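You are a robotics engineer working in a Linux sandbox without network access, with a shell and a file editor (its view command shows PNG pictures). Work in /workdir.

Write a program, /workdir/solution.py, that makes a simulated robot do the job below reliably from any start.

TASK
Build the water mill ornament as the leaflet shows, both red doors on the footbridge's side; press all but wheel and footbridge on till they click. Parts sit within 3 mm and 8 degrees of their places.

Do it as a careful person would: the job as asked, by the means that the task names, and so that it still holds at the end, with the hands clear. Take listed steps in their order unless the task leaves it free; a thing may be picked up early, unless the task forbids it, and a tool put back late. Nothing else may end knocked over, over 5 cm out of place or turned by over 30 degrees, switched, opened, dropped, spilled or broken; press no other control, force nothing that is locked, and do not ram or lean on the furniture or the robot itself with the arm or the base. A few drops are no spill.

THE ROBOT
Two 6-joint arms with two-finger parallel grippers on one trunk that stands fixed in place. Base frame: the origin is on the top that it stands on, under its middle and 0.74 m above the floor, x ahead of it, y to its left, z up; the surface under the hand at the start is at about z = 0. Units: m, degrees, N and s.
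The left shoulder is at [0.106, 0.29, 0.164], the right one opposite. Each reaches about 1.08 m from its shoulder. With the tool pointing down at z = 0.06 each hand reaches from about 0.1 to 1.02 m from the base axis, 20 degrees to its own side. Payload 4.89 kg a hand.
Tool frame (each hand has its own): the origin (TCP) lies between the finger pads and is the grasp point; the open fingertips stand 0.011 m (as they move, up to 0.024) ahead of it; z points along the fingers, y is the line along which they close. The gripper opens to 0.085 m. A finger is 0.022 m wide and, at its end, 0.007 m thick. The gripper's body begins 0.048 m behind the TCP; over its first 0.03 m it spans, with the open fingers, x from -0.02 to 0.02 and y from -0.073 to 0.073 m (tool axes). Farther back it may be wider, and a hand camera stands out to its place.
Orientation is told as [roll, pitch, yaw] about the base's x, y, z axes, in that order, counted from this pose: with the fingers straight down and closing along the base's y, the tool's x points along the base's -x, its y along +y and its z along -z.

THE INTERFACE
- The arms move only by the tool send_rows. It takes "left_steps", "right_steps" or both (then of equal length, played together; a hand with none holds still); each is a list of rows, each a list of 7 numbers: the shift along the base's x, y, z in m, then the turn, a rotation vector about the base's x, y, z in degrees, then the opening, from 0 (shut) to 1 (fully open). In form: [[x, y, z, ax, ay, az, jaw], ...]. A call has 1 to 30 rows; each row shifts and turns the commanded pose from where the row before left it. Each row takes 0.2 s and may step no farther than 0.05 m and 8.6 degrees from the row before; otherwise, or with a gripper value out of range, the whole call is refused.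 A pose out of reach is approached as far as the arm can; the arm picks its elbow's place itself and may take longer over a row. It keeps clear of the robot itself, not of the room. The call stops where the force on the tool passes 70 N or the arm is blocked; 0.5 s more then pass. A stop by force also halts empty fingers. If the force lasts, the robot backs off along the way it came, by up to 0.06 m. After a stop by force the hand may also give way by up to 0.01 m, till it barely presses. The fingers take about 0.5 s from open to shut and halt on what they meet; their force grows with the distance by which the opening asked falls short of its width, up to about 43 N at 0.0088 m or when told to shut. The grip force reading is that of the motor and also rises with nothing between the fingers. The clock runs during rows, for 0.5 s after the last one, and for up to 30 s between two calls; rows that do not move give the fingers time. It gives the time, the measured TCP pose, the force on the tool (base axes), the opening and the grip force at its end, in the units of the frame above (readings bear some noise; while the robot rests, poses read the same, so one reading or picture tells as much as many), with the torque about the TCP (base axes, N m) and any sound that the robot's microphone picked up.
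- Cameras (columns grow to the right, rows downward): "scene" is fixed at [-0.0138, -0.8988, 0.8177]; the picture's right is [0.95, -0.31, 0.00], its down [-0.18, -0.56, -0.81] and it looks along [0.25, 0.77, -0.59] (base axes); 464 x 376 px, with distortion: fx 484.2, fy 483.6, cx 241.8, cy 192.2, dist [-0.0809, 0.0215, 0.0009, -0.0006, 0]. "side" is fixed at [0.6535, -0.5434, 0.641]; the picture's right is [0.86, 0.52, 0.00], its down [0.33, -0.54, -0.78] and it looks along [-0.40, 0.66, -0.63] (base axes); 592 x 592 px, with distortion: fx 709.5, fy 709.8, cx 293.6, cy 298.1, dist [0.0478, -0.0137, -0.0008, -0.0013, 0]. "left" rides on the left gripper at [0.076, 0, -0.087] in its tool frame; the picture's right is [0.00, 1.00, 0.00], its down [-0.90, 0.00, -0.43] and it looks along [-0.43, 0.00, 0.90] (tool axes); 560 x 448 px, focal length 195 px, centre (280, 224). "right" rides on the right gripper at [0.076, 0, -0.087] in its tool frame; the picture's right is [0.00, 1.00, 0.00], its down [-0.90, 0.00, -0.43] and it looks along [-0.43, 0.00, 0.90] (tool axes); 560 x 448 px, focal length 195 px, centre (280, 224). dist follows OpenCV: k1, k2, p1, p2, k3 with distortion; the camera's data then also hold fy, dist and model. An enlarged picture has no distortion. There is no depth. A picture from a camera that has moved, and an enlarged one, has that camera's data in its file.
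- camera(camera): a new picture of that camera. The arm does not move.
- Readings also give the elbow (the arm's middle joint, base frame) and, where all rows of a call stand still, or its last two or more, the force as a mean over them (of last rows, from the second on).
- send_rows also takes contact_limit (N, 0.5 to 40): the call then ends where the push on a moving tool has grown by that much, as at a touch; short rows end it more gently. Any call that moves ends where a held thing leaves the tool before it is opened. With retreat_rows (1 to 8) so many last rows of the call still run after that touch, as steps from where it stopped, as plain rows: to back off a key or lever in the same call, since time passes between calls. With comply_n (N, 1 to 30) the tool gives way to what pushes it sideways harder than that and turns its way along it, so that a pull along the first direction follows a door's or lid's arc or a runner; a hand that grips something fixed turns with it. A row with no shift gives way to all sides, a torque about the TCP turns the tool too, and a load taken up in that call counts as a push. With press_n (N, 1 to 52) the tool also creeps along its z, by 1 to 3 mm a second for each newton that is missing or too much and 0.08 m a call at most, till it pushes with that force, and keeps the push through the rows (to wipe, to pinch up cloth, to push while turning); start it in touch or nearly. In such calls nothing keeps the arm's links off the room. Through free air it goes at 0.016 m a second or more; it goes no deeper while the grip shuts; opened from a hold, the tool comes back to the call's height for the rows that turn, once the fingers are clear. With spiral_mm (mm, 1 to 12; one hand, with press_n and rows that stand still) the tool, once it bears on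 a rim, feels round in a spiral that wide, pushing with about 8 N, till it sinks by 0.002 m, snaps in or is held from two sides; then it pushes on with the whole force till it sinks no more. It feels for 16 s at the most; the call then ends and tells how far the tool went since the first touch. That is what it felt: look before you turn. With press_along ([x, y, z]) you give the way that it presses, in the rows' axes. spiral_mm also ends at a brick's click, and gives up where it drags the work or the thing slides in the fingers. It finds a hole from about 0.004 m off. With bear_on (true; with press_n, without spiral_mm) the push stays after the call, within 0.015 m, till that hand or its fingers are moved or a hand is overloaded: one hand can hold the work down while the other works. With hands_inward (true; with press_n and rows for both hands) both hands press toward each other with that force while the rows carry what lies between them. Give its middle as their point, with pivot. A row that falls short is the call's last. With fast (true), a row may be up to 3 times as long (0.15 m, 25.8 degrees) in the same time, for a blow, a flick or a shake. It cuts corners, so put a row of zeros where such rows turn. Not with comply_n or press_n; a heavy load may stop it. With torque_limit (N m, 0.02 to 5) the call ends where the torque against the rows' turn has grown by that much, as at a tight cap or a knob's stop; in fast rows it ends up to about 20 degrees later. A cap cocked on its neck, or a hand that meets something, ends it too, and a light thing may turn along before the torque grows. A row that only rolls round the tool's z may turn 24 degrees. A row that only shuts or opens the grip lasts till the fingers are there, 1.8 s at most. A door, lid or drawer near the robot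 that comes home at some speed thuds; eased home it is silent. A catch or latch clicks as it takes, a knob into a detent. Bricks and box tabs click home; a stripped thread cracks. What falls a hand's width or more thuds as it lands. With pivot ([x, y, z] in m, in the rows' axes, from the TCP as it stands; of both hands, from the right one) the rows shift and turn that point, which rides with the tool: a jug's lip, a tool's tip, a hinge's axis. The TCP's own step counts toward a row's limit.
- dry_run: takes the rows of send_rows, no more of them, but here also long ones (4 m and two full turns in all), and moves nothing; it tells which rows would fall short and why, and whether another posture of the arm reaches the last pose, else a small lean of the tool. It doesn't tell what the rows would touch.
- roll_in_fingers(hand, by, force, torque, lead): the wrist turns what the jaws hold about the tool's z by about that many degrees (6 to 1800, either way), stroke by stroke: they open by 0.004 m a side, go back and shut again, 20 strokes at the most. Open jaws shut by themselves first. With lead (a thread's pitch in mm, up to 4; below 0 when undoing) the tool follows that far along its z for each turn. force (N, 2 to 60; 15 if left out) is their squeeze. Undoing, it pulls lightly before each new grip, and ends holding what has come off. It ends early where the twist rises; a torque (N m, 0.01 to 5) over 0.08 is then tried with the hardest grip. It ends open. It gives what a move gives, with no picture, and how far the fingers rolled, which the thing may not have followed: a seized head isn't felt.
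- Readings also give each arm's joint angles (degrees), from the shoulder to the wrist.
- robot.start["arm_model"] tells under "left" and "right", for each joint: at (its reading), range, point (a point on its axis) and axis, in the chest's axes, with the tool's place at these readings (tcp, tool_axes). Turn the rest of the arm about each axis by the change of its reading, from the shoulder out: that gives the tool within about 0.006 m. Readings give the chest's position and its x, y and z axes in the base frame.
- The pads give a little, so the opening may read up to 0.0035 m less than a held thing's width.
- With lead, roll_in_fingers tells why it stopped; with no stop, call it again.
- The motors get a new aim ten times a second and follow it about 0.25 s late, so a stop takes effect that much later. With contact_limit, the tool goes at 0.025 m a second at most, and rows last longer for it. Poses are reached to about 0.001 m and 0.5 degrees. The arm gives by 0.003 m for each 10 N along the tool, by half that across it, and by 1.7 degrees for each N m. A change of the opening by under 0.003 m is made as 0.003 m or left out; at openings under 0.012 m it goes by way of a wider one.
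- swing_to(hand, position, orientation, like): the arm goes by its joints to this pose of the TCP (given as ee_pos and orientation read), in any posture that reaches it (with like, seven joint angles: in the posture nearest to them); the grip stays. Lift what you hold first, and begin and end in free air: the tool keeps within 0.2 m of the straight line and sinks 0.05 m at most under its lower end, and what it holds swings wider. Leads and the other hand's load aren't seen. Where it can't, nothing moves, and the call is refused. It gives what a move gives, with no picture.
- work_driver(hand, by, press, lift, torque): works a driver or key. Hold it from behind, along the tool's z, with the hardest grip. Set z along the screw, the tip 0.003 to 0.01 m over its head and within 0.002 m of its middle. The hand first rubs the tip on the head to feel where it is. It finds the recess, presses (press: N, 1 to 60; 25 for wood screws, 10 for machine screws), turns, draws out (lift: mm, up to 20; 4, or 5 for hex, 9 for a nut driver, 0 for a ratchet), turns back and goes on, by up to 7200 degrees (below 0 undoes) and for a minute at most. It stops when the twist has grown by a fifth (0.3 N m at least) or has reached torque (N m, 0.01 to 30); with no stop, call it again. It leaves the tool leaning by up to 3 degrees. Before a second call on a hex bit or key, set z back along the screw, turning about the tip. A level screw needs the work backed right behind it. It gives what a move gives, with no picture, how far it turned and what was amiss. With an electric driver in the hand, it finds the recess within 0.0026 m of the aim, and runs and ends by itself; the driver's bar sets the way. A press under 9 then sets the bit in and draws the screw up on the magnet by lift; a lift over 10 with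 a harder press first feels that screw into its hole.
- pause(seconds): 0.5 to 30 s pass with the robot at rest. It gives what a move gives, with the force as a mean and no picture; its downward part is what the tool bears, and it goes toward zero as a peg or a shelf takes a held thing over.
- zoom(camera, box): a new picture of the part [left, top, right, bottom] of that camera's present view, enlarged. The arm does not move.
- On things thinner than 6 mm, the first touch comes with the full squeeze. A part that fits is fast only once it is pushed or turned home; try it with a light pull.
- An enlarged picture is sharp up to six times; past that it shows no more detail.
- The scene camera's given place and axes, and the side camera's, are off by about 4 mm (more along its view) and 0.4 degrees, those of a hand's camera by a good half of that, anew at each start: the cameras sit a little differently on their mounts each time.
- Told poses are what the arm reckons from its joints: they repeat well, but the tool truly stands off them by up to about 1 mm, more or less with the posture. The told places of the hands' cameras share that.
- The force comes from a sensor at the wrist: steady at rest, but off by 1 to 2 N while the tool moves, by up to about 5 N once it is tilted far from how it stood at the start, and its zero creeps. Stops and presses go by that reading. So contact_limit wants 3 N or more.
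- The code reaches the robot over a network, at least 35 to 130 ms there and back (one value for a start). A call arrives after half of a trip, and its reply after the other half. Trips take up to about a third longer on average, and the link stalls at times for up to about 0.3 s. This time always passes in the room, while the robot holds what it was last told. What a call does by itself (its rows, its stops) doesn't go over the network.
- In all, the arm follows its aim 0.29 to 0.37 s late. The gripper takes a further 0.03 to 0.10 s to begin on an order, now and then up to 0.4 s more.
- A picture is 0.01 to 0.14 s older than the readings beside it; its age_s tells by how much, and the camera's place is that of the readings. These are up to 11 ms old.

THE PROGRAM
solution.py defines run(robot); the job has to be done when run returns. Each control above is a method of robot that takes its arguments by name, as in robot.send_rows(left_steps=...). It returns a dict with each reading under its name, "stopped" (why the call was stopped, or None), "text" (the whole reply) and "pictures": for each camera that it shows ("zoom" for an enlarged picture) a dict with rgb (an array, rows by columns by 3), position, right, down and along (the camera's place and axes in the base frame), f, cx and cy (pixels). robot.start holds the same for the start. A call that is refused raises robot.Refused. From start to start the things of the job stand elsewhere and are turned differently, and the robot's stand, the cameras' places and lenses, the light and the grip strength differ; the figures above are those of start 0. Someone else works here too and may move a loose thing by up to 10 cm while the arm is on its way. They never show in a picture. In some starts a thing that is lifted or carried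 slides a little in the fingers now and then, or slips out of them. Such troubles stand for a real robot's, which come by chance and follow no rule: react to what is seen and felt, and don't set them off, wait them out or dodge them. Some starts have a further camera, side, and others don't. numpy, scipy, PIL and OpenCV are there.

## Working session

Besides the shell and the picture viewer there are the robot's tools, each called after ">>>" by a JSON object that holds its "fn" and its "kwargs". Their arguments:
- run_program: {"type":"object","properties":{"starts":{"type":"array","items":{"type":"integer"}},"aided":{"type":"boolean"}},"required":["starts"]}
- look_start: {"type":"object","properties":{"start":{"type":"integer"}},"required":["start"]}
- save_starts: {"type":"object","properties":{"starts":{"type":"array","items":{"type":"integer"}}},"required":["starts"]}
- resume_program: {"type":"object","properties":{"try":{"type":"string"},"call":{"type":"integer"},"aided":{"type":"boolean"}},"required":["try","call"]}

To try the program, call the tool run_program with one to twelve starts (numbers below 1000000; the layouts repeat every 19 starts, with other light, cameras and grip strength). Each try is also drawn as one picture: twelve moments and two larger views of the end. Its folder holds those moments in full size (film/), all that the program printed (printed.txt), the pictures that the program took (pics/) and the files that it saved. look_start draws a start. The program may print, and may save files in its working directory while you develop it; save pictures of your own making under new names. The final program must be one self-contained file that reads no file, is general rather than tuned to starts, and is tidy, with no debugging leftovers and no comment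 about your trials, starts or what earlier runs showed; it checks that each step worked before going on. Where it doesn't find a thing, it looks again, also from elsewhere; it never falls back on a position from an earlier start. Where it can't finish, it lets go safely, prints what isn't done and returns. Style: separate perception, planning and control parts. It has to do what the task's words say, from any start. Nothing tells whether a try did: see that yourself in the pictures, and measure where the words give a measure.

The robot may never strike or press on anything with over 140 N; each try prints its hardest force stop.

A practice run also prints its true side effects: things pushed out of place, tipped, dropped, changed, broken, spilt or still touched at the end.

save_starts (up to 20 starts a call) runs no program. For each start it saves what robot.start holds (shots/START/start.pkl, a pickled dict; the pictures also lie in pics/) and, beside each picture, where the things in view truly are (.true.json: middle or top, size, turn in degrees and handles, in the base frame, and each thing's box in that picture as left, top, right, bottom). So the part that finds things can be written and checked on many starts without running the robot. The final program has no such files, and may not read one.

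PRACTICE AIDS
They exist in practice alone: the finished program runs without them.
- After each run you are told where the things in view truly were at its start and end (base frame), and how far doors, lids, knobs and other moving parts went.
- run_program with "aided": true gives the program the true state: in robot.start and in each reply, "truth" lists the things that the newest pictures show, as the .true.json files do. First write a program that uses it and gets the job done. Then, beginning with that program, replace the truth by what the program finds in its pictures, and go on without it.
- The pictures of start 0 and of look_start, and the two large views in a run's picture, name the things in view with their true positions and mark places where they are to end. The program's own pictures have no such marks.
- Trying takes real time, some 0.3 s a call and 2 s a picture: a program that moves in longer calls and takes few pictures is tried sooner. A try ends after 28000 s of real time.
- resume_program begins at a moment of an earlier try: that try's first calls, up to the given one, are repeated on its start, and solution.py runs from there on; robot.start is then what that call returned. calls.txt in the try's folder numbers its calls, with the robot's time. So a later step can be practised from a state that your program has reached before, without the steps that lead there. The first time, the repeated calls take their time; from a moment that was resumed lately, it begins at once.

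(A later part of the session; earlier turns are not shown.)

```bash
cd /workdir; cat src/25_gripper.py src/30_fit.py src/35_anyhow.py
```

```text
def fingertip(opening):
    """How far the fingertips stand ahead of the TCP."""
    return float(np.sqrt(0.0571 ** 2 - (opening / 2 - 0.005) ** 2) - 0.0325)


@functools.lru_cache(maxsize=None)
def gripper_solids(opening_mm):
    """Pads, finger backs, linkage, body and the box on it, in the tool's frame."""
    half, tip = opening_mm / 2, fingertip(opening_mm * MM) / MM
    knee_y, knee_z = np.interp(half, (0, 25, 42.7), (63, 68, 69)), np.interp(half, (0, 25, 42.7), (-66, -77, -88))
    solids = []
    for s in (-1, 1):
        pad = [(half, tip), (half + 7.4, tip), (half, tip - 37.5), (half + 7.4, tip - 37.5)]
        back = [(half + 7, tip - 7), (half + 13.2, tip - 10), (half + 7, tip - 40), (half + 14.5, tip - 40)]
        outer = [(half + 10, tip - 38), (half + 30, tip - 45), (half + 34, tip - 52), (knee_y, knee_z),
                 (knee_y - 4, knee_z - 5), (30, -95)]
        inner = [(half, tip - 40), (half + 12, tip - 38), (half + 14, tip - 46), (7, -84), (20, -84)]
        for profile, width in ((pad, 11), (back, 8), (outer, 14), (inner, 18)):
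            solids.append(Solid([(x, s * y, z) for x in (-width, width) for y, z in profile]))
    palm = [(x, s * y, z) for x in (-19, 19) for s in (-1, 1) for y, z in ((17, -45), (41, -79), (38, -100))]
    return solids + [Solid(palm), lathe([(38, -96), (42, -200)], sides=12), box((-53, -36), (-18, 18), (-118, -82))]


@functools.lru_cache(maxsize=None)
def gripper_shape(opening_mm):
    """What the hand's camera can see of the hand."""
    return Shape(gripper_solids(opening_mm))


@functools.lru_cache(maxsize=None)
def hand_shape(opening_mm):
    """The whole hand, with its camera."""
    camera = [box((62, 97), (-12, 12), (-113, -79)), box((36, 62), (-12, 12), (-125, -96))]
    return Shape(gripper_solids(opening_mm) + camera, spacing=3.0)
# ---------------------------------------------------------------------------
# Perception: pictures and the fitting of shapes to their edges
# ---------------------------------------------------------------------------

# Hues are (log red/green, log blue/green) less those of the board: a range and its width.
PAINTS = {
    "board": ((0.0, 0.0), (0.0, 0.0), 0.035), "table": ((0.27, -0.32), (0.35, -0.41), 0.04),
    "paper": ((0.17, -0.16), (0.22, -0.23), 0.04), "rock": ((0.20, -0.21), (0.225, -0.25), 0.03),
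    "water": ((-0.16, 0.09), (-0.31, 0.14), 0.035), "grey": ((0.13, -0.11), (0.17, -0.18), 0.032),
    "cream": ((0.19, -0.23), (0.22, -0.29), 0.03), "red": ((0.72, -0.22), (1.2, -0.42), 0.09),
    "crimson": ((0.6, -0.07), (1.3, -0.25), 0.08), "brown": ((0.40, -0.22), (0.64, -0.46), 0.06),
    "wood": ((0.39, -0.32), (0.46, -0.46), 0.035), "ochre": ((0.38, -0.46), (0.47, -0.72), 0.04),
    "orange": ((0.58, -0.5), (0.74, -0.84), 0.06), "blue": ((-0.27, 0.2), (-0.48, 0.31), 0.045),
    "green": ((-0.15, -0.4), (-0.45, -1.1), 0.14), "door": ((0.55, -0.11), (1.1, -0.3), 0.1),
}


def slopes_of(rgb):
    """Brightness gradients of the three channels, in units of the picture's grain."""
    tone = cv2.GaussianBlur(np.sqrt(rgb.astype(np.float32) + 4.0), (0, 0), 0.9)
    across, down = cv2.Scharr(tone, cv2.CV_32F, 1, 0), cv2.Scharr(tone, cv2.CV_32F, 0, 1)
    grain = max(float(np.median(np.sqrt((across ** 2 + down ** 2).sum(2)))), 0.4)
    return across / grain, down / grain


def hues_of(rgb):
    tone = np.log(cv2.GaussianBlur(rgb.astype(np.float32), (0, 0), 1.0) + 6.0)
    return tone[..., ::2] - tone[..., 1:2]


class View:
    """One picture with the pose of its camera and the bodies that may stand in the way."""

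    def __init__(self, picture, tool, mount, tint, screens=()):
        self.rgb = np.asarray(picture["rgb"])
        self.f, self.centre = picture["f"], np.array([picture["cx"], picture["cy"]]) - 0.5
        self.tool, self.camera = tool, tool @ mount
        self.tint, self.screens = tint, list(screens)
        self.slopes, self.hues, self.likenesses = slopes_of(self.rgb), hues_of(self.rgb), {}
        self.glare = cv2.blur(self.rgb[..., :2], (3, 3)).max(2) > 248

    def among(self, bodies):
        """The same view with further bodies in the way."""
        view = copy.copy(self)
        view.screens = self.screens + list(bodies)
        return view

    def pixels(self, points):
        local = self.camera.inverse()(points)
        return local[..., :2] / np.maximum(local[..., 2:], 1e-3) * self.f + self.centre

    def at_height(self, pixels, z):
        """The points at that height which show at these pixels."""
        flat = (np.asarray(pixels) - self.centre) / self.f
        rays = np.concatenate([flat, np.ones_like(flat[..., :1])], -1) @ self.camera.R.T
        return self.camera.p + rays * (z - self.camera.p[2]) / np.minimum(rays[..., 2:], -0.05)

    def inside(self, pixels, margin=0):
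        rows, columns = self.rgb.shape[:2]
        return ((pixels >= margin) & (pixels <= [columns - 1 - margin, rows - 1 - margin])).all(-1)

    def shows(self, points, margin=0):
        shown = self.inside(self.pixels(points), margin)
        shown[shown] = in_sight(points[shown], self.camera.p, self.screens)
        return shown

    def likeness(self, paint):
        """How much each pixel looks like that paint, from 0 to 1. Glare makes any paint look paler."""
        if paint not in self.likenesses:
            start, end, width = map(np.float32, PAINTS[paint])
            offset, span = self.hues - np.float32(self.tint) - start, end - start
            offset -= np.clip(offset @ span / max(span @ span, 1e-9), 0, 1)[..., None] * span
            offset[self.glare & (offset[..., 0] < 0), 0] *= 0.2
            offset[self.glare & (offset[..., 1] > 0), 1] *= 0.2
            self.likenesses[paint] = 1 / (1 + ((offset ** 2).sum(2) / (1.5 * width) ** 2) ** 2)
        return self.likenesses[paint]

    def paint_or_ground(self, paint):
        """From 1 where a pixel looks like that paint to -1 where it looks like the board or the table."""
        return self.likeness(paint) - np.maximum(self.likeness("board"), self.likeness("table"))


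def in_sight(points, eye, screens):
    free = np.ones(len(points), bool)
    for shape, pose in screens:
        back = pose.inverse()
        free[free] = ~shape.hides(back(points[free]), back(eye))
    return free


def sample(image, pixels):
    pixels = np.asarray(pixels, np.float32)
    return cv2.remap(image, pixels[..., 0], pixels[..., 1], cv2.INTER_LINEAR, borderMode=cv2.BORDER_REPLICATE)


class Probes:
    """Short scans across the edges that a shape at a pose should show in one view."""

    def __init__(self, shape, pose, view, reach, skip=1):
        index = shape.edges_seen_from(pose.inverse()(view.camera.p))[::skip]
        points = pose(shape.edges.points[index])
        keep = view.shows(points, margin=4)
        self.index, self.points = index[keep], points[keep]
        self.weights = shape.edges.weights[self.index]
        self.at = view.pixels(self.points)
        along = view.pixels(self.points + 0.1 * MM * shape.edges.tangents[self.index] @ pose.R.T) - self.at
        along /= np.maximum(np.linalg.norm(along, axis=1), 1e-9)[:, None]
        self.normal = np.c_[-along[:, 1], along[:, 0]]
        local = view.camera.inverse()(self.points)
        slant = -(self.normal * local[:, :2]).sum(1) / local[:, 2]
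        self.pull = np.c_[self.normal, slant] @ view.camera.R.T
        self.scale = view.f / local[:, 2]
        self.view = view
        if len(self.index):
            self._scan(reach, along)

    def _scan(self, reach, along):
        half = int(np.clip(np.ceil(reach * np.median(self.scale)), 3, 110))
        steps = np.arange(-half, half + 1)
        grid = self.at[:, None] + steps[None, :, None] * self.normal[:, None]
        across, down = (sample(g, grid) for g in self.view.slopes)
        crossing = across * self.normal[:, None, :1] + down * self.normal[:, None, 1:]
        running = across * along[:, None, :1] + down * along[:, None, 1:]
        slope = np.linalg.norm(crossing, axis=2)
        before, here, after = slope[:, :-2], slope[:, 1:-1], slope[:, 2:]
        clear = np.maximum(here - 1.5 * np.linalg.norm(running, axis=2)[:, 1:-1] - 1.0, 0.0)
        self.strength = np.where((here > before) & (here >= after), clear / (clear + 3.0), 0.0)
        fine = 0.5 * (before - after) / np.minimum(before - 2 * here + after, -1e-6)
        self.offsets = (steps[1:-1] + np.clip(fine, -0.5, 0.5)) / self.scale[:, None]

    def nearest(self, shift, width):
        """Offset and merit of the best picture edge near each probe, once it is moved by `shift`."""
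        width = np.maximum(width, 0.6 / self.scale)[:, None]
        merit = self.strength * np.exp(-0.5 * ((self.offsets - shift[:, None]) / width) ** 2)
        best = merit.argmax(1)[:, None]
        return np.take_along_axis(self.offsets, best, 1)[:, 0], np.take_along_axis(merit, best, 1)[:, 0]

    def scores(self, shifts, width):
        """Summed merit for many trial shifts (trials by probes) at once."""
        spread = max(width * float(np.median(self.scale)), 0.8)
        bell = -0.5 * (np.arange(-int(3 * spread), int(3 * spread) + 1)[None] / spread) ** 2
        table = np.exp(ndimage.grey_dilation(np.log(self.strength + 1e-4), structure=bell, mode="constant", cval=-9))
        table = np.pad(table - 0.5 * table.mean(1, keepdims=True), ((0, 0), (1, 1)))
        column = np.rint(shifts * self.scale).astype(int) + table.shape[1] // 2
        return table[np.arange(len(table)), np.clip(column, 0, table.shape[1] - 1)] @ self.weights

    def rates(self, pivot):
        """How each probe's edge moves with a shift of the shape and a turn about the pivot."""
        return np.c_[self.pull, np.cross(self.points - pivot, self.pull)]


def paint_match(shape, pose, view, shifts=np.zeros((1, 3)), skip=1):
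    """For each paint of a shape (rows) and each shift: the area that shows in that paint less the area
    that should and does not. Also the area that should."""
    swatches, eye = shape.swatches, pose.inverse()(view.camera.p)
    sight = eye - swatches.points
    areas = (sight * swatches.normals).sum(1) / np.linalg.norm(sight, axis=1) * swatches.area * skip
    index = np.flatnonzero(areas > 0)[::skip]
    index = index[~shape.hides(swatches.points[index], eye)]
    index = index[view.shows(pose(swatches.points[index]))]
    slides = view.pixels(pose(shape.middle) + shifts) - view.pixels(pose(shape.middle))
    evidence, area = np.zeros((len(shape.paints), len(shifts))), np.zeros(len(shape.paints))
    for row, paint in enumerate(shape.paints):
        own = index[swatches.paints[index] == paint]
        if len(own):
            pixels = view.pixels(pose(swatches.points[own]))[None] + slides[:, None]
            evidence[row], area[row] = (2 * sample(view.likeness(paint), pixels) - 1) @ areas[own], areas[own].sum()
    return evidence, area


def paint_tally(shape, pose, views):
    """Evidence and area of each paint, summed over the views."""
    matches = [paint_match(shape, pose, view) for view in views]
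    return sum(evidence[:, 0] for evidence, _ in matches), sum(area for _, area in matches)


def agreement(shape, pose, views):
    """From 1 where the shape shows wholly in its own paints to -1 where it does not at all."""
    evidence, area = paint_tally(shape, pose, views)
    return evidence.sum() / (area.sum() + 20 * MM ** 2)


def moved(pose, twist, pivot):
    return pose.turned(Rotation.from_rotvec(twist[3:]).as_matrix(), pivot).shifted(twist[:3])


def freedom(shift_mm, turn_degrees, axes=np.eye(3)):
    """How far a pose may be off, along and about the given axes, as a matrix of twists."""
    spread = np.zeros((6, 6))
    spread[:3, :3] = axes * np.multiply(shift_mm, MM)
    spread[3:, 3:] = axes * np.radians(turn_degrees)
    return spread


def search_pose(shape, pose, views, spread):
    """Coarse alignment by trying many poses within the spread."""
    rng = np.random.default_rng(0)
    for shrink in (1.0, 0.4):
        pivot = pose(shape.middle)
        reach = shrink * (np.linalg.norm(spread[:3], 2) + 0.6 * shape.radius * np.linalg.norm(spread[3:], 2))
        probes = [p for p in (Probes(shape, pose, v, 2.5 * reach, skip=2) for v in views) if len(p.index)]
        if not probes:
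            return pose
        rates = [p.rates(pivot) @ spread * shrink for p in probes]
        leaders = np.zeros((1, 6))
        for scatter in (1.0, 0.4, 0.2, 0.1):
            trials = np.vstack([leaders, leaders[rng.integers(len(leaders), size=1200)]
                                + scatter * rng.standard_normal((1200, 6))])
            score = sum(p.scores(trials @ r.T, 0.25 * scatter * reach) for p, r in zip(probes, rates))
            leaders = trials[np.argsort(-score)[:12]]
        pose = moved(pose, spread @ leaders[0] * shrink, pivot)
    return pose


def refine_pose(shape, pose, views, spread, widths=(0.6, 0.35, 0.2, 0.15)):
    """Least-squares alignment to the nearest edges. Returns the pose and the share of edges found."""
    total, share = np.zeros(6), 0.0
    for width in np.multiply(widths, MM):
        pivot = pose(shape.middle)
        probes = [p for p in (Probes(shape, pose, v, 4 * width) for v in views) if len(p.index)]
        if sum(len(p.index) for p in probes) < 12:
            return pose, 0.0
        rates = [p.rates(pivot) @ spread for p in probes]
        weights = np.concatenate([p.weights for p in probes])
        all_rates, step = np.vstack(rates), np.zeros(6)
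        for _ in range(4):
            found = [p.nearest(r @ step, width) for p, r in zip(probes, rates)]
            offsets, merit = (np.concatenate(column) for column in zip(*found))
            trust = weights * merit / (0.3 * MM) ** 2
            step = np.linalg.solve(all_rates.T @ (all_rates * trust[:, None]) + np.eye(6),
                                   all_rates.T @ (trust * offsets) - total)
        total += step
        pose = moved(pose, spread @ step, pivot)
        share = float(weights @ merit / (weights.sum() + 8))
    return pose, share


def pull_of(shape, pose, view, found, share):
    """What the pose found in one view asks of another pose: the probes, their weights and their weighted offsets."""
    probes = Probes(shape, found, view, 1 * MM)
    root = np.sqrt(probes.weights / max(probes.weights.sum(), 1.0) * share * 8) / (0.1 * MM)
    return probes, root[:, None], ((probes.points - pose(shape.edges.points[probes.index])) * probes.pull).sum(1) * root


def best_step(rows, offsets, spread):
    rows = np.vstack(rows) @ spread
    return spread @ np.linalg.solve(rows.T @ rows + np.eye(len(spread)), rows.T @ np.concatenate(offsets))


def fit_pose(shape, pose, views, spread):
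    """The best pose within the spread and the share of edges found. Each of several views may be a little off."""
    pose = search_pose(shape, pose, views, spread)
    if len(views) == 1:
        return refine_pose(shape, pose, views, spread)
    for align, leeway in ((fit_pose, 1.3), (refine_pose, 0.5)):
        seen = [align(shape, pose, [view], freedom((leeway, leeway, 0.01), leeway, view.camera.R)) for view in views]
        pulls, pivot = [pull_of(shape, pose, view, *fit) for view, fit in zip(views, seen)], pose(shape.middle)
        rows = [0.3 * probes.rates(pivot) * root for probes, root, _ in pulls]
        pose = moved(pose, best_step(rows, [0.3 * offsets for _, _, offsets in pulls], spread), pivot)
    return pose, float(np.mean([share for _, share in seen]))


def fit_mount(shape, pose, views, mount, spread):
    """The camera's place on the hand and the shape's pose that make all the views agree."""
    pulls = [pull_of(shape, pose, view, *fit_pose(shape, pose, [view], freedom(3.5, 1.0))) for view in views]
    pivot = pose(shape.middle)
    rows = [np.c_[probes.rates(pivot), -probes.rates(view.camera.p) @ np.kron(np.eye(2), view.tool.R)] * root
            for view, (probes, root, _) in zip(views, pulls)]
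    step = best_step(rows, [offsets for _, _, offsets in pulls], block_diag(spread, freedom(2.0, 0.4)))
    return moved(mount, step[6:], mount.p), moved(pose, step[:6], pivot)
# ---------------------------------------------------------------------------
# Perception: the search for a shape in any attitude
# ---------------------------------------------------------------------------

BEARINGS_ALL_ROUND = Rotation.random(400, 0).apply(EZ)
FLIPS = Rotation.create_group("O")


@functools.lru_cache(maxsize=None)
def aspects(shape):
    """For each bearing all round: some of the edge samples and of the swatches that show from there."""
    rng, swatches, edges, faces = np.random.default_rng(0), shape.swatches, [], []
    draw = lambda index, weights, count: index[np.searchsorted(np.cumsum(weights) / weights.sum(), rng.random(count))]
    for bearing in BEARINGS_ALL_ROUND:
        eye = shape.middle + 0.3 * bearing
        shown = shape.edges_seen_from(eye)
        edges.append(draw(shown, shape.edges.weights[shown], 64))
        shown = np.flatnonzero((swatches.normals @ bearing > 0) & (swatches.paints == shape.solids[0].paint))
        shown = shown[~shape.hides(swatches.points[shown], eye)]
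        faces.append(draw(shown, swatches.normals[shown] @ bearing, 32))
    return np.array(edges), np.array(faces)


def edge_maps(view, blur):
    """For eight directions: how clear an edge runs that way within `blur` pixels, less the clutter round about."""
    (across, down), maps = view.slopes, []
    disc = cv2.getStructuringElement(cv2.MORPH_ELLIPSE, (int(blur) | 1,) * 2)
    for angle in np.arange(8, dtype=np.float32) * np.pi / 8:
        crossing = np.linalg.norm(down * np.cos(angle) - across * np.sin(angle), axis=2)
        running = np.linalg.norm(across * np.cos(angle) + down * np.sin(angle), axis=2)
        clear = np.maximum(crossing - 2 * running - 1.5, 0)
        near = cv2.GaussianBlur(cv2.dilate(clear / (clear + 4), disc), (0, 0), blur / 2)
        maps.append(near - 0.5 * cv2.blur(near, (int(8 * blur),) * 2))
    return np.array(maps)


def rough_merits(shape, attitudes, middles, view, maps):
    """How well the edges and colours of a view bear out each of many poses."""
    R, (edges, faces) = attitudes.as_matrix(), aspects(shape)
    aspect = (attitudes.inv().apply(view.camera.p - middles) @ BEARINGS_ALL_ROUND.T).argmax(1)
    pixels = lambda points: view.pixels((points - shape.middle) @ R.transpose(0, 2, 1) + middles[:, None])
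    points = shape.edges.points[edges[aspect]]
    at = pixels(points)
    along = pixels(points + MM * shape.edges.tangents[edges[aspect]]) - at
    direction = np.rint(np.arctan2(along[..., 1], along[..., 0]) * 8 / np.pi).astype(int) % 8
    column, row = np.clip(np.rint(at).astype(int), 0, np.subtract(maps.shape[:0:-1], 1)).transpose(2, 0, 1)
    paint = sample(view.paint_or_ground(shape.solids[0].paint), pixels(shape.swatches.points[faces[aspect]]))
    return (maps[direction, row, column] * view.inside(at)).mean(1) + 0.4 * paint.mean(1)


def search_anyhow(shape, middle, views):
    """The best few poses in any attitude with their middle near that point, by many climbs from random starts."""
    rng = np.random.default_rng(0)
    attitudes, middles = Rotation.random(4000, rng), middle + 0.008 * rng.standard_normal((4000, 3))
    for coarseness, climbers in ((0.1, 250), (0.06, 120), (0.04, 60), (0.025, 30)):
        step = coarseness * shape.radius
        maps = [edge_maps(view, step * view.f / np.linalg.norm(middle - view.camera.p)) for view in views]
        merit = lambda *poses: sum(rough_merits(shape, *poses, *pair) for pair in zip(views, maps))
        order = np.argsort(-merit(attitudes, middles))[:climbers]
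        attitudes = Rotation.concatenate([attitudes[order]] + [attitudes[k] * FLIPS for k in order[:2]])
        middles = np.vstack([middles[order], np.repeat(middles[order[:2]], len(FLIPS), 0)])
        count = len(middles)
        for scatter in (1.0, 0.8, 0.6, 0.45, 0.3):
            twists = scatter * rng.standard_normal((16, count, 6)) * (np.arange(16) > 0)[:, None, None]
            twists, index = twists.reshape(-1, 6), np.tile(np.arange(count), 16)
            attitudes = Rotation.from_rotvec(1.6 * coarseness * twists[:, 3:]) * attitudes[index]
            middles = middles[index] + 0.8 * step * twists[:, :3]
            best = merit(attitudes, middles).reshape(16, count).argmax(0) * count + np.arange(count)
            attitudes, middles = attitudes[best], middles[best]
    order = np.argsort(-merit(attitudes, middles))
    return [Pose(at - R @ shape.middle, R) for R, at in zip(attitudes[order].as_matrix(), middles[order])]
```

```bash
cd /workdir; cat src/40_scene.py src/50_kin.py
```

```text
# ---------------------------------------------------------------------------
# Perception: finding things in an overview
# ---------------------------------------------------------------------------

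Guess = collections.namedtuple("Guess", "pose oddity spread")
AT_REST = freedom((1.5, 1.5, 0.01), (0.02, 0.02, 3))
ROUGHLY = freedom((2, 2, 0.5), (1.5, 1.5, 3))
ANYHOW = freedom((2, 2, 2), (5, 5, 3))
BOARD_ASTRAY = freedom((3, 3, 0.05), (0.01, 0.01, 0.5))
LONGEST_SLIDE = 0.033


class Whereabouts(dict):
    """The poses of the parts that have been found."""

    def __missing__(self, part):
        raise Setback(f"the {part.name} is not in sight")


class Scene:
    """What is known of the things on the table."""

    def __init__(self):
        self.board = self.leaflet = None
        self.clutter = []
        self.poses, self.exact = Whereabouts(), set()
        self.built, self.clicked = [], set()

    def seat(self, part):
        return self.poses[BASE] @ Pose(np.multiply(part.seat, MM))

    def place(self, part, pose, exact=False):
        """Notes a new pose; what is built on the base goes along with it."""
        self.poses[part] = pose
        (self.exact.add if exact else self.exact.discard)(part)
        self.poses.update({built: self.seat(built) for built in self.built if BASE in self.poses})

    def forget(self, part):
        """Drops a pose that has proved wrong; without the base, what is built on it has none either."""
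        for lost in [part] + (self.built if part is BASE else []):
            self.poses.pop(lost, None)
            self.exact.discard(lost)
        if part in self.built:
            self.built.remove(part)

    def loose_parts(self):
        return [part for part in STEPS if part in self.poses and part not in self.built]

    def parts(self, *left_out):
        return [(part.shape, pose) for part, pose in self.poses.items() if part not in left_out]

    def bodies(self, *left_out):
        fixtures = [(TRUNK, Pose()), (WALLS, Pose(self.board.p)), (BOARD, self.board), (LEAFLET, self.leaflet)]
        return fixtures + self.clutter + self.parts(*left_out)

    def board_margin(self, points):
        """How far inside the board's edges these points lie."""
        return (BOARD.high - np.abs(self.board.inverse()(points)))[..., :2].min(-1)

    def floor(self, part, point):
        """Height of what a part whose middle is over this point would lie on."""
        if part is not BASE and BASE in self.poses:
            over = self.poses[BASE].inverse()(point) * [1, 1, 0] + 0.5 * ROCK_TOP * MM * EZ
            if BASE.shape.distances(over[None])[0] < 0:
                return self.poses[BASE](over * [1, 1, 2])[2]
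        return BOARD_TOP if self.board_margin(point) > -3 * MM or part is BASE else 0.0

    def set_down(self, part, attitude, point):
        """The part's pose when it lies in that attitude with its middle over the point."""
        pose = Pose(point - attitude @ part.shape.middle, attitude)
        return pose.shifted((self.floor(part, point) - pose(part.shape.corners)[:, 2].min()) * EZ)

    def lying_flat(self, base):
        return self.set_down(BASE, turn(EZ, heading(base.R[:, 0])), base(BASE.shape.middle))

    def misfit(self, part):
        """Distance and angle between a part and its seat."""
        pose, seat = self.poses[part], self.seat(part)
        if part.axle is not None and not part.leafy:
            axles = pose.R @ part.axle, seat.R @ part.axle
            return pose.gap(seat)[0], min(angle_between(axles[0], same @ axles[1]) for same in part.same)
        return min((pose.gap(seat @ Pose(R=same)) for same in part.same), key=lambda gap: gap[1])

    def is_seated(self, part):
        """Parts that click stand a little proud until they are pressed."""
        distance, angle = self.misfit(part)
        return distance < (4.0 if part.push else 2.2) * MM and angle < 6


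def find_tint(view):
    """The board's hue in this camera's pictures: the bluest that covers a good part of the picture."""
    hues = view.hues[view.rgb[..., 1] > 40]
    counts, levels, _ = np.histogram2d(*hues.T, bins=100, range=[(-0.5, 0.5)] * 2)
    common = levels[np.argwhere(49 * ndimage.uniform_filter(counts, 7) > 0.03 * view.rgb[..., 1].size)]
    if not len(common):
        raise Setback("the board is not in sight")
    tint = common[np.argmax(common @ [-1, 1])]
    for _ in range(3):
        tint = np.median(hues[np.linalg.norm(hues - tint, axis=1) < 0.06], 0)
    return tint


def find_board(view):
    """The board's pose, its y axis pointing away from the robot."""
    mask = cv2.morphologyEx(np.uint8(view.likeness("board") > 0.5), cv2.MORPH_OPEN, np.ones((3, 3)))
    labels, _ = ndimage.label(mask)
    sizes = np.bincount(labels[labels > 0], minlength=2)
    points = view.at_height(np.argwhere(sizes[labels] > 0.1 * sizes.max())[:, ::-1], BOARD_TOP)[:, :2]
    points = points[np.linalg.norm(points - np.median(points, 0), axis=1) < 1.4 * BOARD.radius]
    centre, sides, angle = cv2.minAreaRect(np.float32(points))
    if np.abs(np.sort(sides)[::-1] - 2 * BOARD.high[:2]).max() > 0.03:
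        raise Setback("the board is not wholly in sight")
    yaw = (angle + (90 if sides[0] < sides[1] else 0)) % 180 - 180
    return fit_pose(BOARD, Pose((*centre, 0), turn(EZ, yaw)), [view], BOARD_ASTRAY)[0]


def find_leaflet(view, board):
    """The pose of the leaflet's foot, the line beyond the board where the paper begins; None if there is none."""
    step = 1.5 * MM
    grid = np.dstack([*np.meshgrid(np.arange(-0.33, 0.33, step), np.arange(0.14, 0.3, step)), np.zeros((107, 440))])
    found = []
    for yaw in range(-8, 9):
        frame = board @ Pose(R=turn(EZ, yaw))
        paper = sample(view.likeness("paper"), view.pixels(frame(grid)))
        rise = ndimage.uniform_filter(paper[2:] - paper[:-2], (1, round(2 * LEAFLET.high[0] / step)), mode="constant")
        row, column = np.unravel_index(rise.argmax(), rise.shape)
        found.append((rise.max(), frame @ Pose(grid[row + 1, column])))
    strength, pose = max(found, key=first)
    return pose if strength > 0.2 else None


def refit_fixtures(scene, view):
    scene.board = fit_pose(BOARD, scene.board, [view], BOARD_ASTRAY)[0]
    scene.leaflet = find_leaflet(view, scene.board) or scene.leaflet


def find_clutter(view, board):
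    """Mounds that stand for whatever large, coloured things lie beside the board."""
    step = 3 * MM
    across, along = np.meshgrid(np.arange(-0.6, 0.6, step), np.arange(-0.2, 0.25, step))
    grid = board(np.dstack([across, along, 0 * along]))
    plain = np.max([view.likeness(paint) for paint in ("table", "board", "rock", "grey")], 0)
    odd = (sample(plain, view.pixels(grid)) < 0.1) & (np.abs(across) > BOARD.high[0] + 0.01)
    odd[odd] = view.shows(grid[odd])
    labels, count = ndimage.label(ndimage.binary_opening(odd, np.ones((3, 3))))
    mounds = []
    for foot in (grid[labels == label] for label in range(1, count + 1)):
        if len(foot) * step ** 2 > 0.006:
            foot = foot[ConvexHull(foot[:, :2]).vertices]
            top = (foot + foot.mean(0)) / 2 + 0.09 * EZ
            mounds.append((Shape([Solid(np.vstack([foot, top]) / MM)], spacing=6.0), Pose()))
    return mounds


def likely_places(part, view, scene, count=3):
    """Points where a patch of the part's paint and size stands out from its surroundings."""
    shrink, height = 3, BOARD_TOP + min(part.shape.high - part.shape.low) / 2
    paint = "water" if part is BASE else part.shape.solids[0].paint
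    likeness = cv2.resize(view.likeness(paint), None, fx=1 / shrink, fy=1 / shrink, interpolation=cv2.INTER_AREA)
    pixel = shrink * (view.camera.p[2] - height) / view.f
    size = min(0.3 * part.shape.radius, 0.012) / pixel
    standout = cv2.GaussianBlur(likeness, (0, 0), size) - 1.3 * cv2.GaussianBlur(likeness, (0, 0), 3 * size)
    peaks = np.argwhere((standout == ndimage.maximum_filter(standout, int(4 * size) | 1)) & (standout > 0.05))
    peaks = peaks[np.argsort(-standout[tuple(peaks.T)])]
    points = view.at_height((peaks[:, ::-1] + 0.5) * shrink, height)
    patches, _ = ndimage.label(cv2.GaussianBlur(likeness, (0, 0), size) > 0.05)
    small = np.bincount(patches.ravel())[patches[tuple(peaks.T)]] < (5 * part.shape.radius / pixel) ** 2
    plausible = scene.board_margin(points) > np.where(small, -0.2, 0.0)
    return points[plausible & in_sight(points, view.camera.p, view.screens + [(LEAFLET, scene.leaflet)])][:count]


def slide(part, pose, view, reach):
    """How well the picture's colours bear out the best level shift of a pose, and the shifted pose."""
    shifts = reach * np.array(list(itertools.product(np.linspace(-1, 1, 9), np.linspace(-1, 1, 9), [0])))
    evidence = paint_match(part.shape, pose, view, shifts, skip=3)[0].sum(0)
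    return evidence.max(), pose.shifted(shifts[evidence.argmax()])


def guesses_at(part, points, view, scene):
    """The poses at rest near these points that suit the colours best, each with how unusual it is."""
    radius, found = part.shape.radius, []
    for point, rest in itertools.product(points, part.rests if part in STEPS else part.rests[:1]):
        _, pose = max((slide(part, scene.set_down(part, spin @ rest, point), view, 0.35 * radius)
                       for spin in turns(EZ, 24)), key=first)
        evidence, pose = max((slide(part, pose.turned(turn(EZ, yaw), pose(part.shape.middle)), view, 0.08 * radius)
                              for yaw in (-5, 0, 5)), key=first)
        found.append((evidence, scene.set_down(part, pose.R, pose(part.shape.middle))))
    guesses = [Guess(pose, 0.0 if part.axle is EZ or (pose.R[2, 2] > 0.99 and part is not WHEEL) else 0.3, AT_REST)
               for evidence, pose in sorted(found, key=first, reverse=True)[:5] if evidence > 0]
    if part is WHEEL and WHEEL_REST in scene.poses:
        cradled = scene.poses[WHEEL_REST] @ WHEEL_ON_REST
        guesses += [Guess(Pose(cradled.p, turn(EZ, heading(cradled.R[:, k]))), 0.05, ANYHOW) for k in (0, 1)]
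    return guesses


def best_guess(part, guesses, views):
    """The guess that the views bear out best, fitted to them; None if they bear out none."""
    fits = [(guess, *fit_pose(part.shape, guess.pose, views, guess.spread)) for guess in guesses]
    tallies = [np.sum(paint_tally(part.shape, pose, views), 1) for _, pose, _ in fits]
    verdicts = [(share + evidence / max(area for _, area in tallies) - guess.oddity, guess._replace(pose=pose))
                for (guess, pose, share), (evidence, area) in zip(fits, tallies)
                if evidence > 0.05 * area and share + evidence / area > 0.45]
    return max(verdicts, key=first, default=(0, None))[1]


def locate(part, view, scene):
    """The part's pose, or None where the overview does not show it."""
    guesses = guesses_at(part, likely_places(part, view, scene), view, scene)
    best = best_guess(part, [guess._replace(spread=ROUGHLY) for guess in guesses], [view])
    return best and best.pose


def still_there(part, pose, view):
    """False where the overview shows the part's place and the part is not in it."""
    evidence, area = np.sum(paint_tally(part.shape, pose, [view]), 1)
    if area < 0.25 * part.shape.radius ** 2:
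        return True
    better, _ = slide(part, pose, view, 0.012)
    return evidence > 0 and evidence > better - 0.3 * area


def revise(scene, view, parts):
    """Brings what is known of these parts up to date with an overview."""
    for part in parts:
        if part in scene.poses and part not in scene.clicked:
            if not still_there(part, scene.poses[part], view.among(scene.parts(part))):
                scene.forget(part)
    for part in parts:
        if part not in scene.poses and part not in scene.built:
            pose = locate(part, view.among(scene.parts()), scene)
            if pose:
                scene.place(part, pose)


def mount_from_base(scene, views, mount):
    """The camera's place on the hand, the base's pose, and whether it lay flat, which fixes the heights."""
    views = [view.among((part.shape, scene.poses[part]) for part in scene.built) for view in views]
    pose, _ = fit_pose(BASE.shape, scene.poses[BASE], views[:1], freedom((4, 4, 3), (3, 3, 1.5)))
    found, pose = fit_mount(BASE.shape, pose, views, mount, freedom((4, 4, 3), (2, 2, 2)))
    flat = angle_between(pose.R[:, 2], EZ) < 1.2
    if flat:
        found, pose = fit_mount(BASE.shape, scene.lying_flat(pose), views, mount, freedom((3, 3, 0.05), (0.05, 0.05, 2)))
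    for view in views:
        view.camera = view.tool @ found
    if min(refine_pose(BASE.shape, pose, [view], freedom(0.3, 0.2))[1] for view in views) < 0.22:
        scene.forget(BASE)
        raise Setback("the views of the base do not agree")
    return found, pose, flat


def identify(part, views, scene):
    """The part's exact pose from close views of its known place, and whether the way round is certain."""
    known = scene.poses[part]
    guesses = [Guess(known, 0.1, ANYHOW)] + guesses_at(part, [known(part.shape.middle)], views[0], scene)
    best = best_guess(part, guesses, views)
    if best is None:
        return None, False
    verdicts = []
    for alike in part.alike:
        twin = best.pose @ Pose().turned(alike, part.shape.middle)
        pose, share = fit_pose(part.shape, twin, views, best.spread)
        evidence, area = paint_tally(part.shape, pose, views)
        weakest = (evidence / (area + 40 * MM ** 2)).min()
        verdicts.append((share + (weakest if len(area) > 1 else 0), weakest, pose))
    (merit, weakest, pose), *others = sorted(verdicts, key=first, reverse=True)
    if part.leafy:
        pose = with_leaves_fitted(part, pose, views)
    return pose, not others or (weakest > 0 and merit > others[0][0] + 0.08)


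def with_leaves_fitted(part, pose, views):
    """The plant's pose, turned about its stem to suit the leaves."""
    for spins in (np.arange(0, 360, 6), np.arange(-9, 9.1, 1)):
        poses = [pose @ Pose(R=turn(EZ, spin)) for spin in spins]
        scores = np.array([paint_tally(part.shape, turned, views)[0].sum() for turned in poses])
        pose = poses[ndimage.gaussian_filter1d(scores, 1.0).argmax()]
    return pose


def pinpoint(part, pose, view):
    """A known pose, put right sideways by one close view; None if the part is no longer there."""
    spread = freedom((1.5, 1.5, 0.01), (0.01, 0.01, 0.8))
    near, far = refine_pose(part.shape, pose, [view], spread), fit_pose(part.shape, pose, [view], spread)
    found, share = far if far[1] > near[1] + 0.04 else near
    fits = share + agreement(part.shape, found, [view]) > 0.5
    return found if fits and found.gap(pose)[0] < 4.5 * MM else None


def has_gone(part, pose, view):
    """Whether the view shows the bare board where the part was."""
    points = pose(part.shape.swatches.points[::4])
    points = points[view.shows(points)]
    return len(points) > SWATCHES / 16 and sample(view.likeness("board"), view.pixels(points)[None]).mean() > 0.6


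def as_gripped(grip, held):
    """A part's pose in the tool's frame once the pads have centred and squared it."""
    middle = held(grip.tool.backed(-0.7 * fingertip(grip.width * MM)).p)
    return held.turned(swing(held.R @ grip.tool.R[:, 1], EY), middle).shifted(-middle[1] * EY)


def between_pads(part, grip, held):
    pad = np.array(list(itertools.product(np.arange(-10, 11, 2), [grip.width / 2 - 1.5], np.arange(-36, 0, 2)))) * MM
    return part.shape.distances(held.inverse()(pad + fingertip(grip.width * MM) * EZ)).min() < 0


def place_in_hand(part, grip, held, view):
    """Where a gripped part sits in the hand: as it was taken, unless the picture clearly shows it has slid."""
    pose, into_tool, closing = view.tool @ held, view.tool.inverse(), view.tool.R[:, 1]
    across = unit(np.cross(closing, EZ))
    up = np.cross(across, closing)
    spread = freedom((0.5, 0.2, 2.0), (0.3, 4.0, 0.3), np.c_[across, closing, up])
    starts = [pose.shifted(-drop * up) for drop in np.arange(0, 0.04, 4 * MM)]
    fits = [refine_pose(part.shape, pose, [view], freedom(0.25, 0.4))]
    fits += [fit_pose(part.shape, start, [view], spread) for start in starts if between_pads(part, grip, into_tool @ start)]
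    tallies = np.array([np.sum(paint_tally(part.shape, found, [view]), 1)
                        / np.sum((found(part.shape.middle) - view.camera.p) ** 2) for found, _ in fits])
    merits = [share for _, share in fits] + tallies[:, 0] / max(tallies[:, 1].max(), 1e-6)
    return into_tool @ fits[merits.argmax()][0] if merits.max() > merits[0] + 0.13 else held
# ---------------------------------------------------------------------------
# Planning: the arm's kinematics
# ---------------------------------------------------------------------------

DOWN = np.diag([-1.0, 1.0, -1.0])
CAMERA_AXES = turn(EY, -25.5) @ turn(EZ, 90)
ARM_FOOT = np.array([0.06, -0.42, 0.164])
UPPER_ARM, FOREARM, SIDEWAYS, WRIST, HAND = 0.425, 0.392, 0.134, 0.100, 0.242


def tool_turn(yaw, pitch=0.0):
    """The tool's axes; a positive pitch leans its back away from its camera."""
    return turn(EZ, yaw) @ turn(EY, pitch) @ DOWN


def solve_arm(hand, tool):
    """Joint angles (elbow up) and the joints' places from shoulder to wrist, or None out of reach."""
    mirror = np.array([1.0, -1.0 if hand == "left" else 1.0, 1.0])
    along, across = tool.R[:, 2] * mirror, tool.R[:, 0] * mirror
    wrist = tool.p * mirror - HAND * along - ARM_FOOT
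    radius = np.hypot(wrist[0], wrist[1])
    if radius < SIDEWAYS + 0.03:
        return None
    pan = np.arctan2(wrist[1], wrist[0]) - np.arcsin(SIDEWAYS / radius)
    out, side = np.array([np.cos(pan), np.sin(pan), 0]), np.array([-np.sin(pan), np.cos(pan), 0])
    dip = np.arctan2(-along @ out, -along[2])
    link = np.cos(dip) * out - np.sin(dip) * EZ
    knuckle = wrist - WRIST * link
    bend = ((knuckle @ out) ** 2 + knuckle[2] ** 2 - UPPER_ARM ** 2 - FOREARM ** 2) / (2 * UPPER_ARM * FOREARM)
    if not -0.95 < bend < 0.99:
        return None
    elbow = np.arccos(bend)
    lift = np.arctan2(knuckle @ out, knuckle[2]) - np.arctan2(FOREARM * np.sin(elbow), UPPER_ARM + FOREARM * bend)
    roll = np.arctan2(-link @ (tool.R[:, 1] * -mirror * mirror[1]), -link @ across)
    angles = np.degrees([pan, lift, elbow, lift + elbow - dip, np.arccos(along @ side), roll])
    joint = UPPER_ARM * (np.sin(lift) * out + np.cos(lift) * EZ)
    places = np.array([0.138 * side, joint + 0.138 * side, joint, knuckle - 0.127 * side, knuckle, wrist])
    return angles, (places + ARM_FOOT) * mirror


def lean_and_yaw(R):
    lean = swing(-EZ, R[:, 2])
    return Rotation.from_matrix(lean).as_rotvec(), heading((lean.T @ R @ DOWN)[:, 0])


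def straight_path(hand, start, goal, step, turn_step):
    """Poses from start to goal, turning the way round that the wrist's roll allows; None if there is none."""
    (lean0, yaw0), (lean1, yaw1) = lean_and_yaw(start.R), lean_and_yaw(goal.R)
    short = (yaw1 - yaw0 + 180) % 360 - 180
    for sweep in sorted((short, short - 360, short + 360), key=abs):
        degrees = abs(sweep) + np.degrees(np.linalg.norm(lean1 - lean0))
        count = int(np.ceil(max(1, np.linalg.norm(goal.p - start.p) / step, degrees / turn_step)))
        path = [Pose(start.p + (goal.p - start.p) * t,
                     Rotation.from_rotvec(lean0 + (lean1 - lean0) * t).as_matrix() @ tool_turn(yaw0 + sweep * t))
                for t in np.linspace(0, 1, count + 1)]
        arms = [solve_arm(hand, pose) for pose in path]
        if None not in arms:
            rolls = np.array([angles[5] for angles, _ in arms])
            if np.abs(np.diff(rolls)).max() < 90 and np.abs(rolls).max() < 174.5:
                return path
    return None


def path_through(hand, poses, step=0.04, turn_step=7.5):
    legs = [straight_path(hand, a, b, step, turn_step) for a, b in zip(poses, poses[1:])]
    return None if None in legs else poses[:1] + [pose for leg in legs for pose in leg[1:]]
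```

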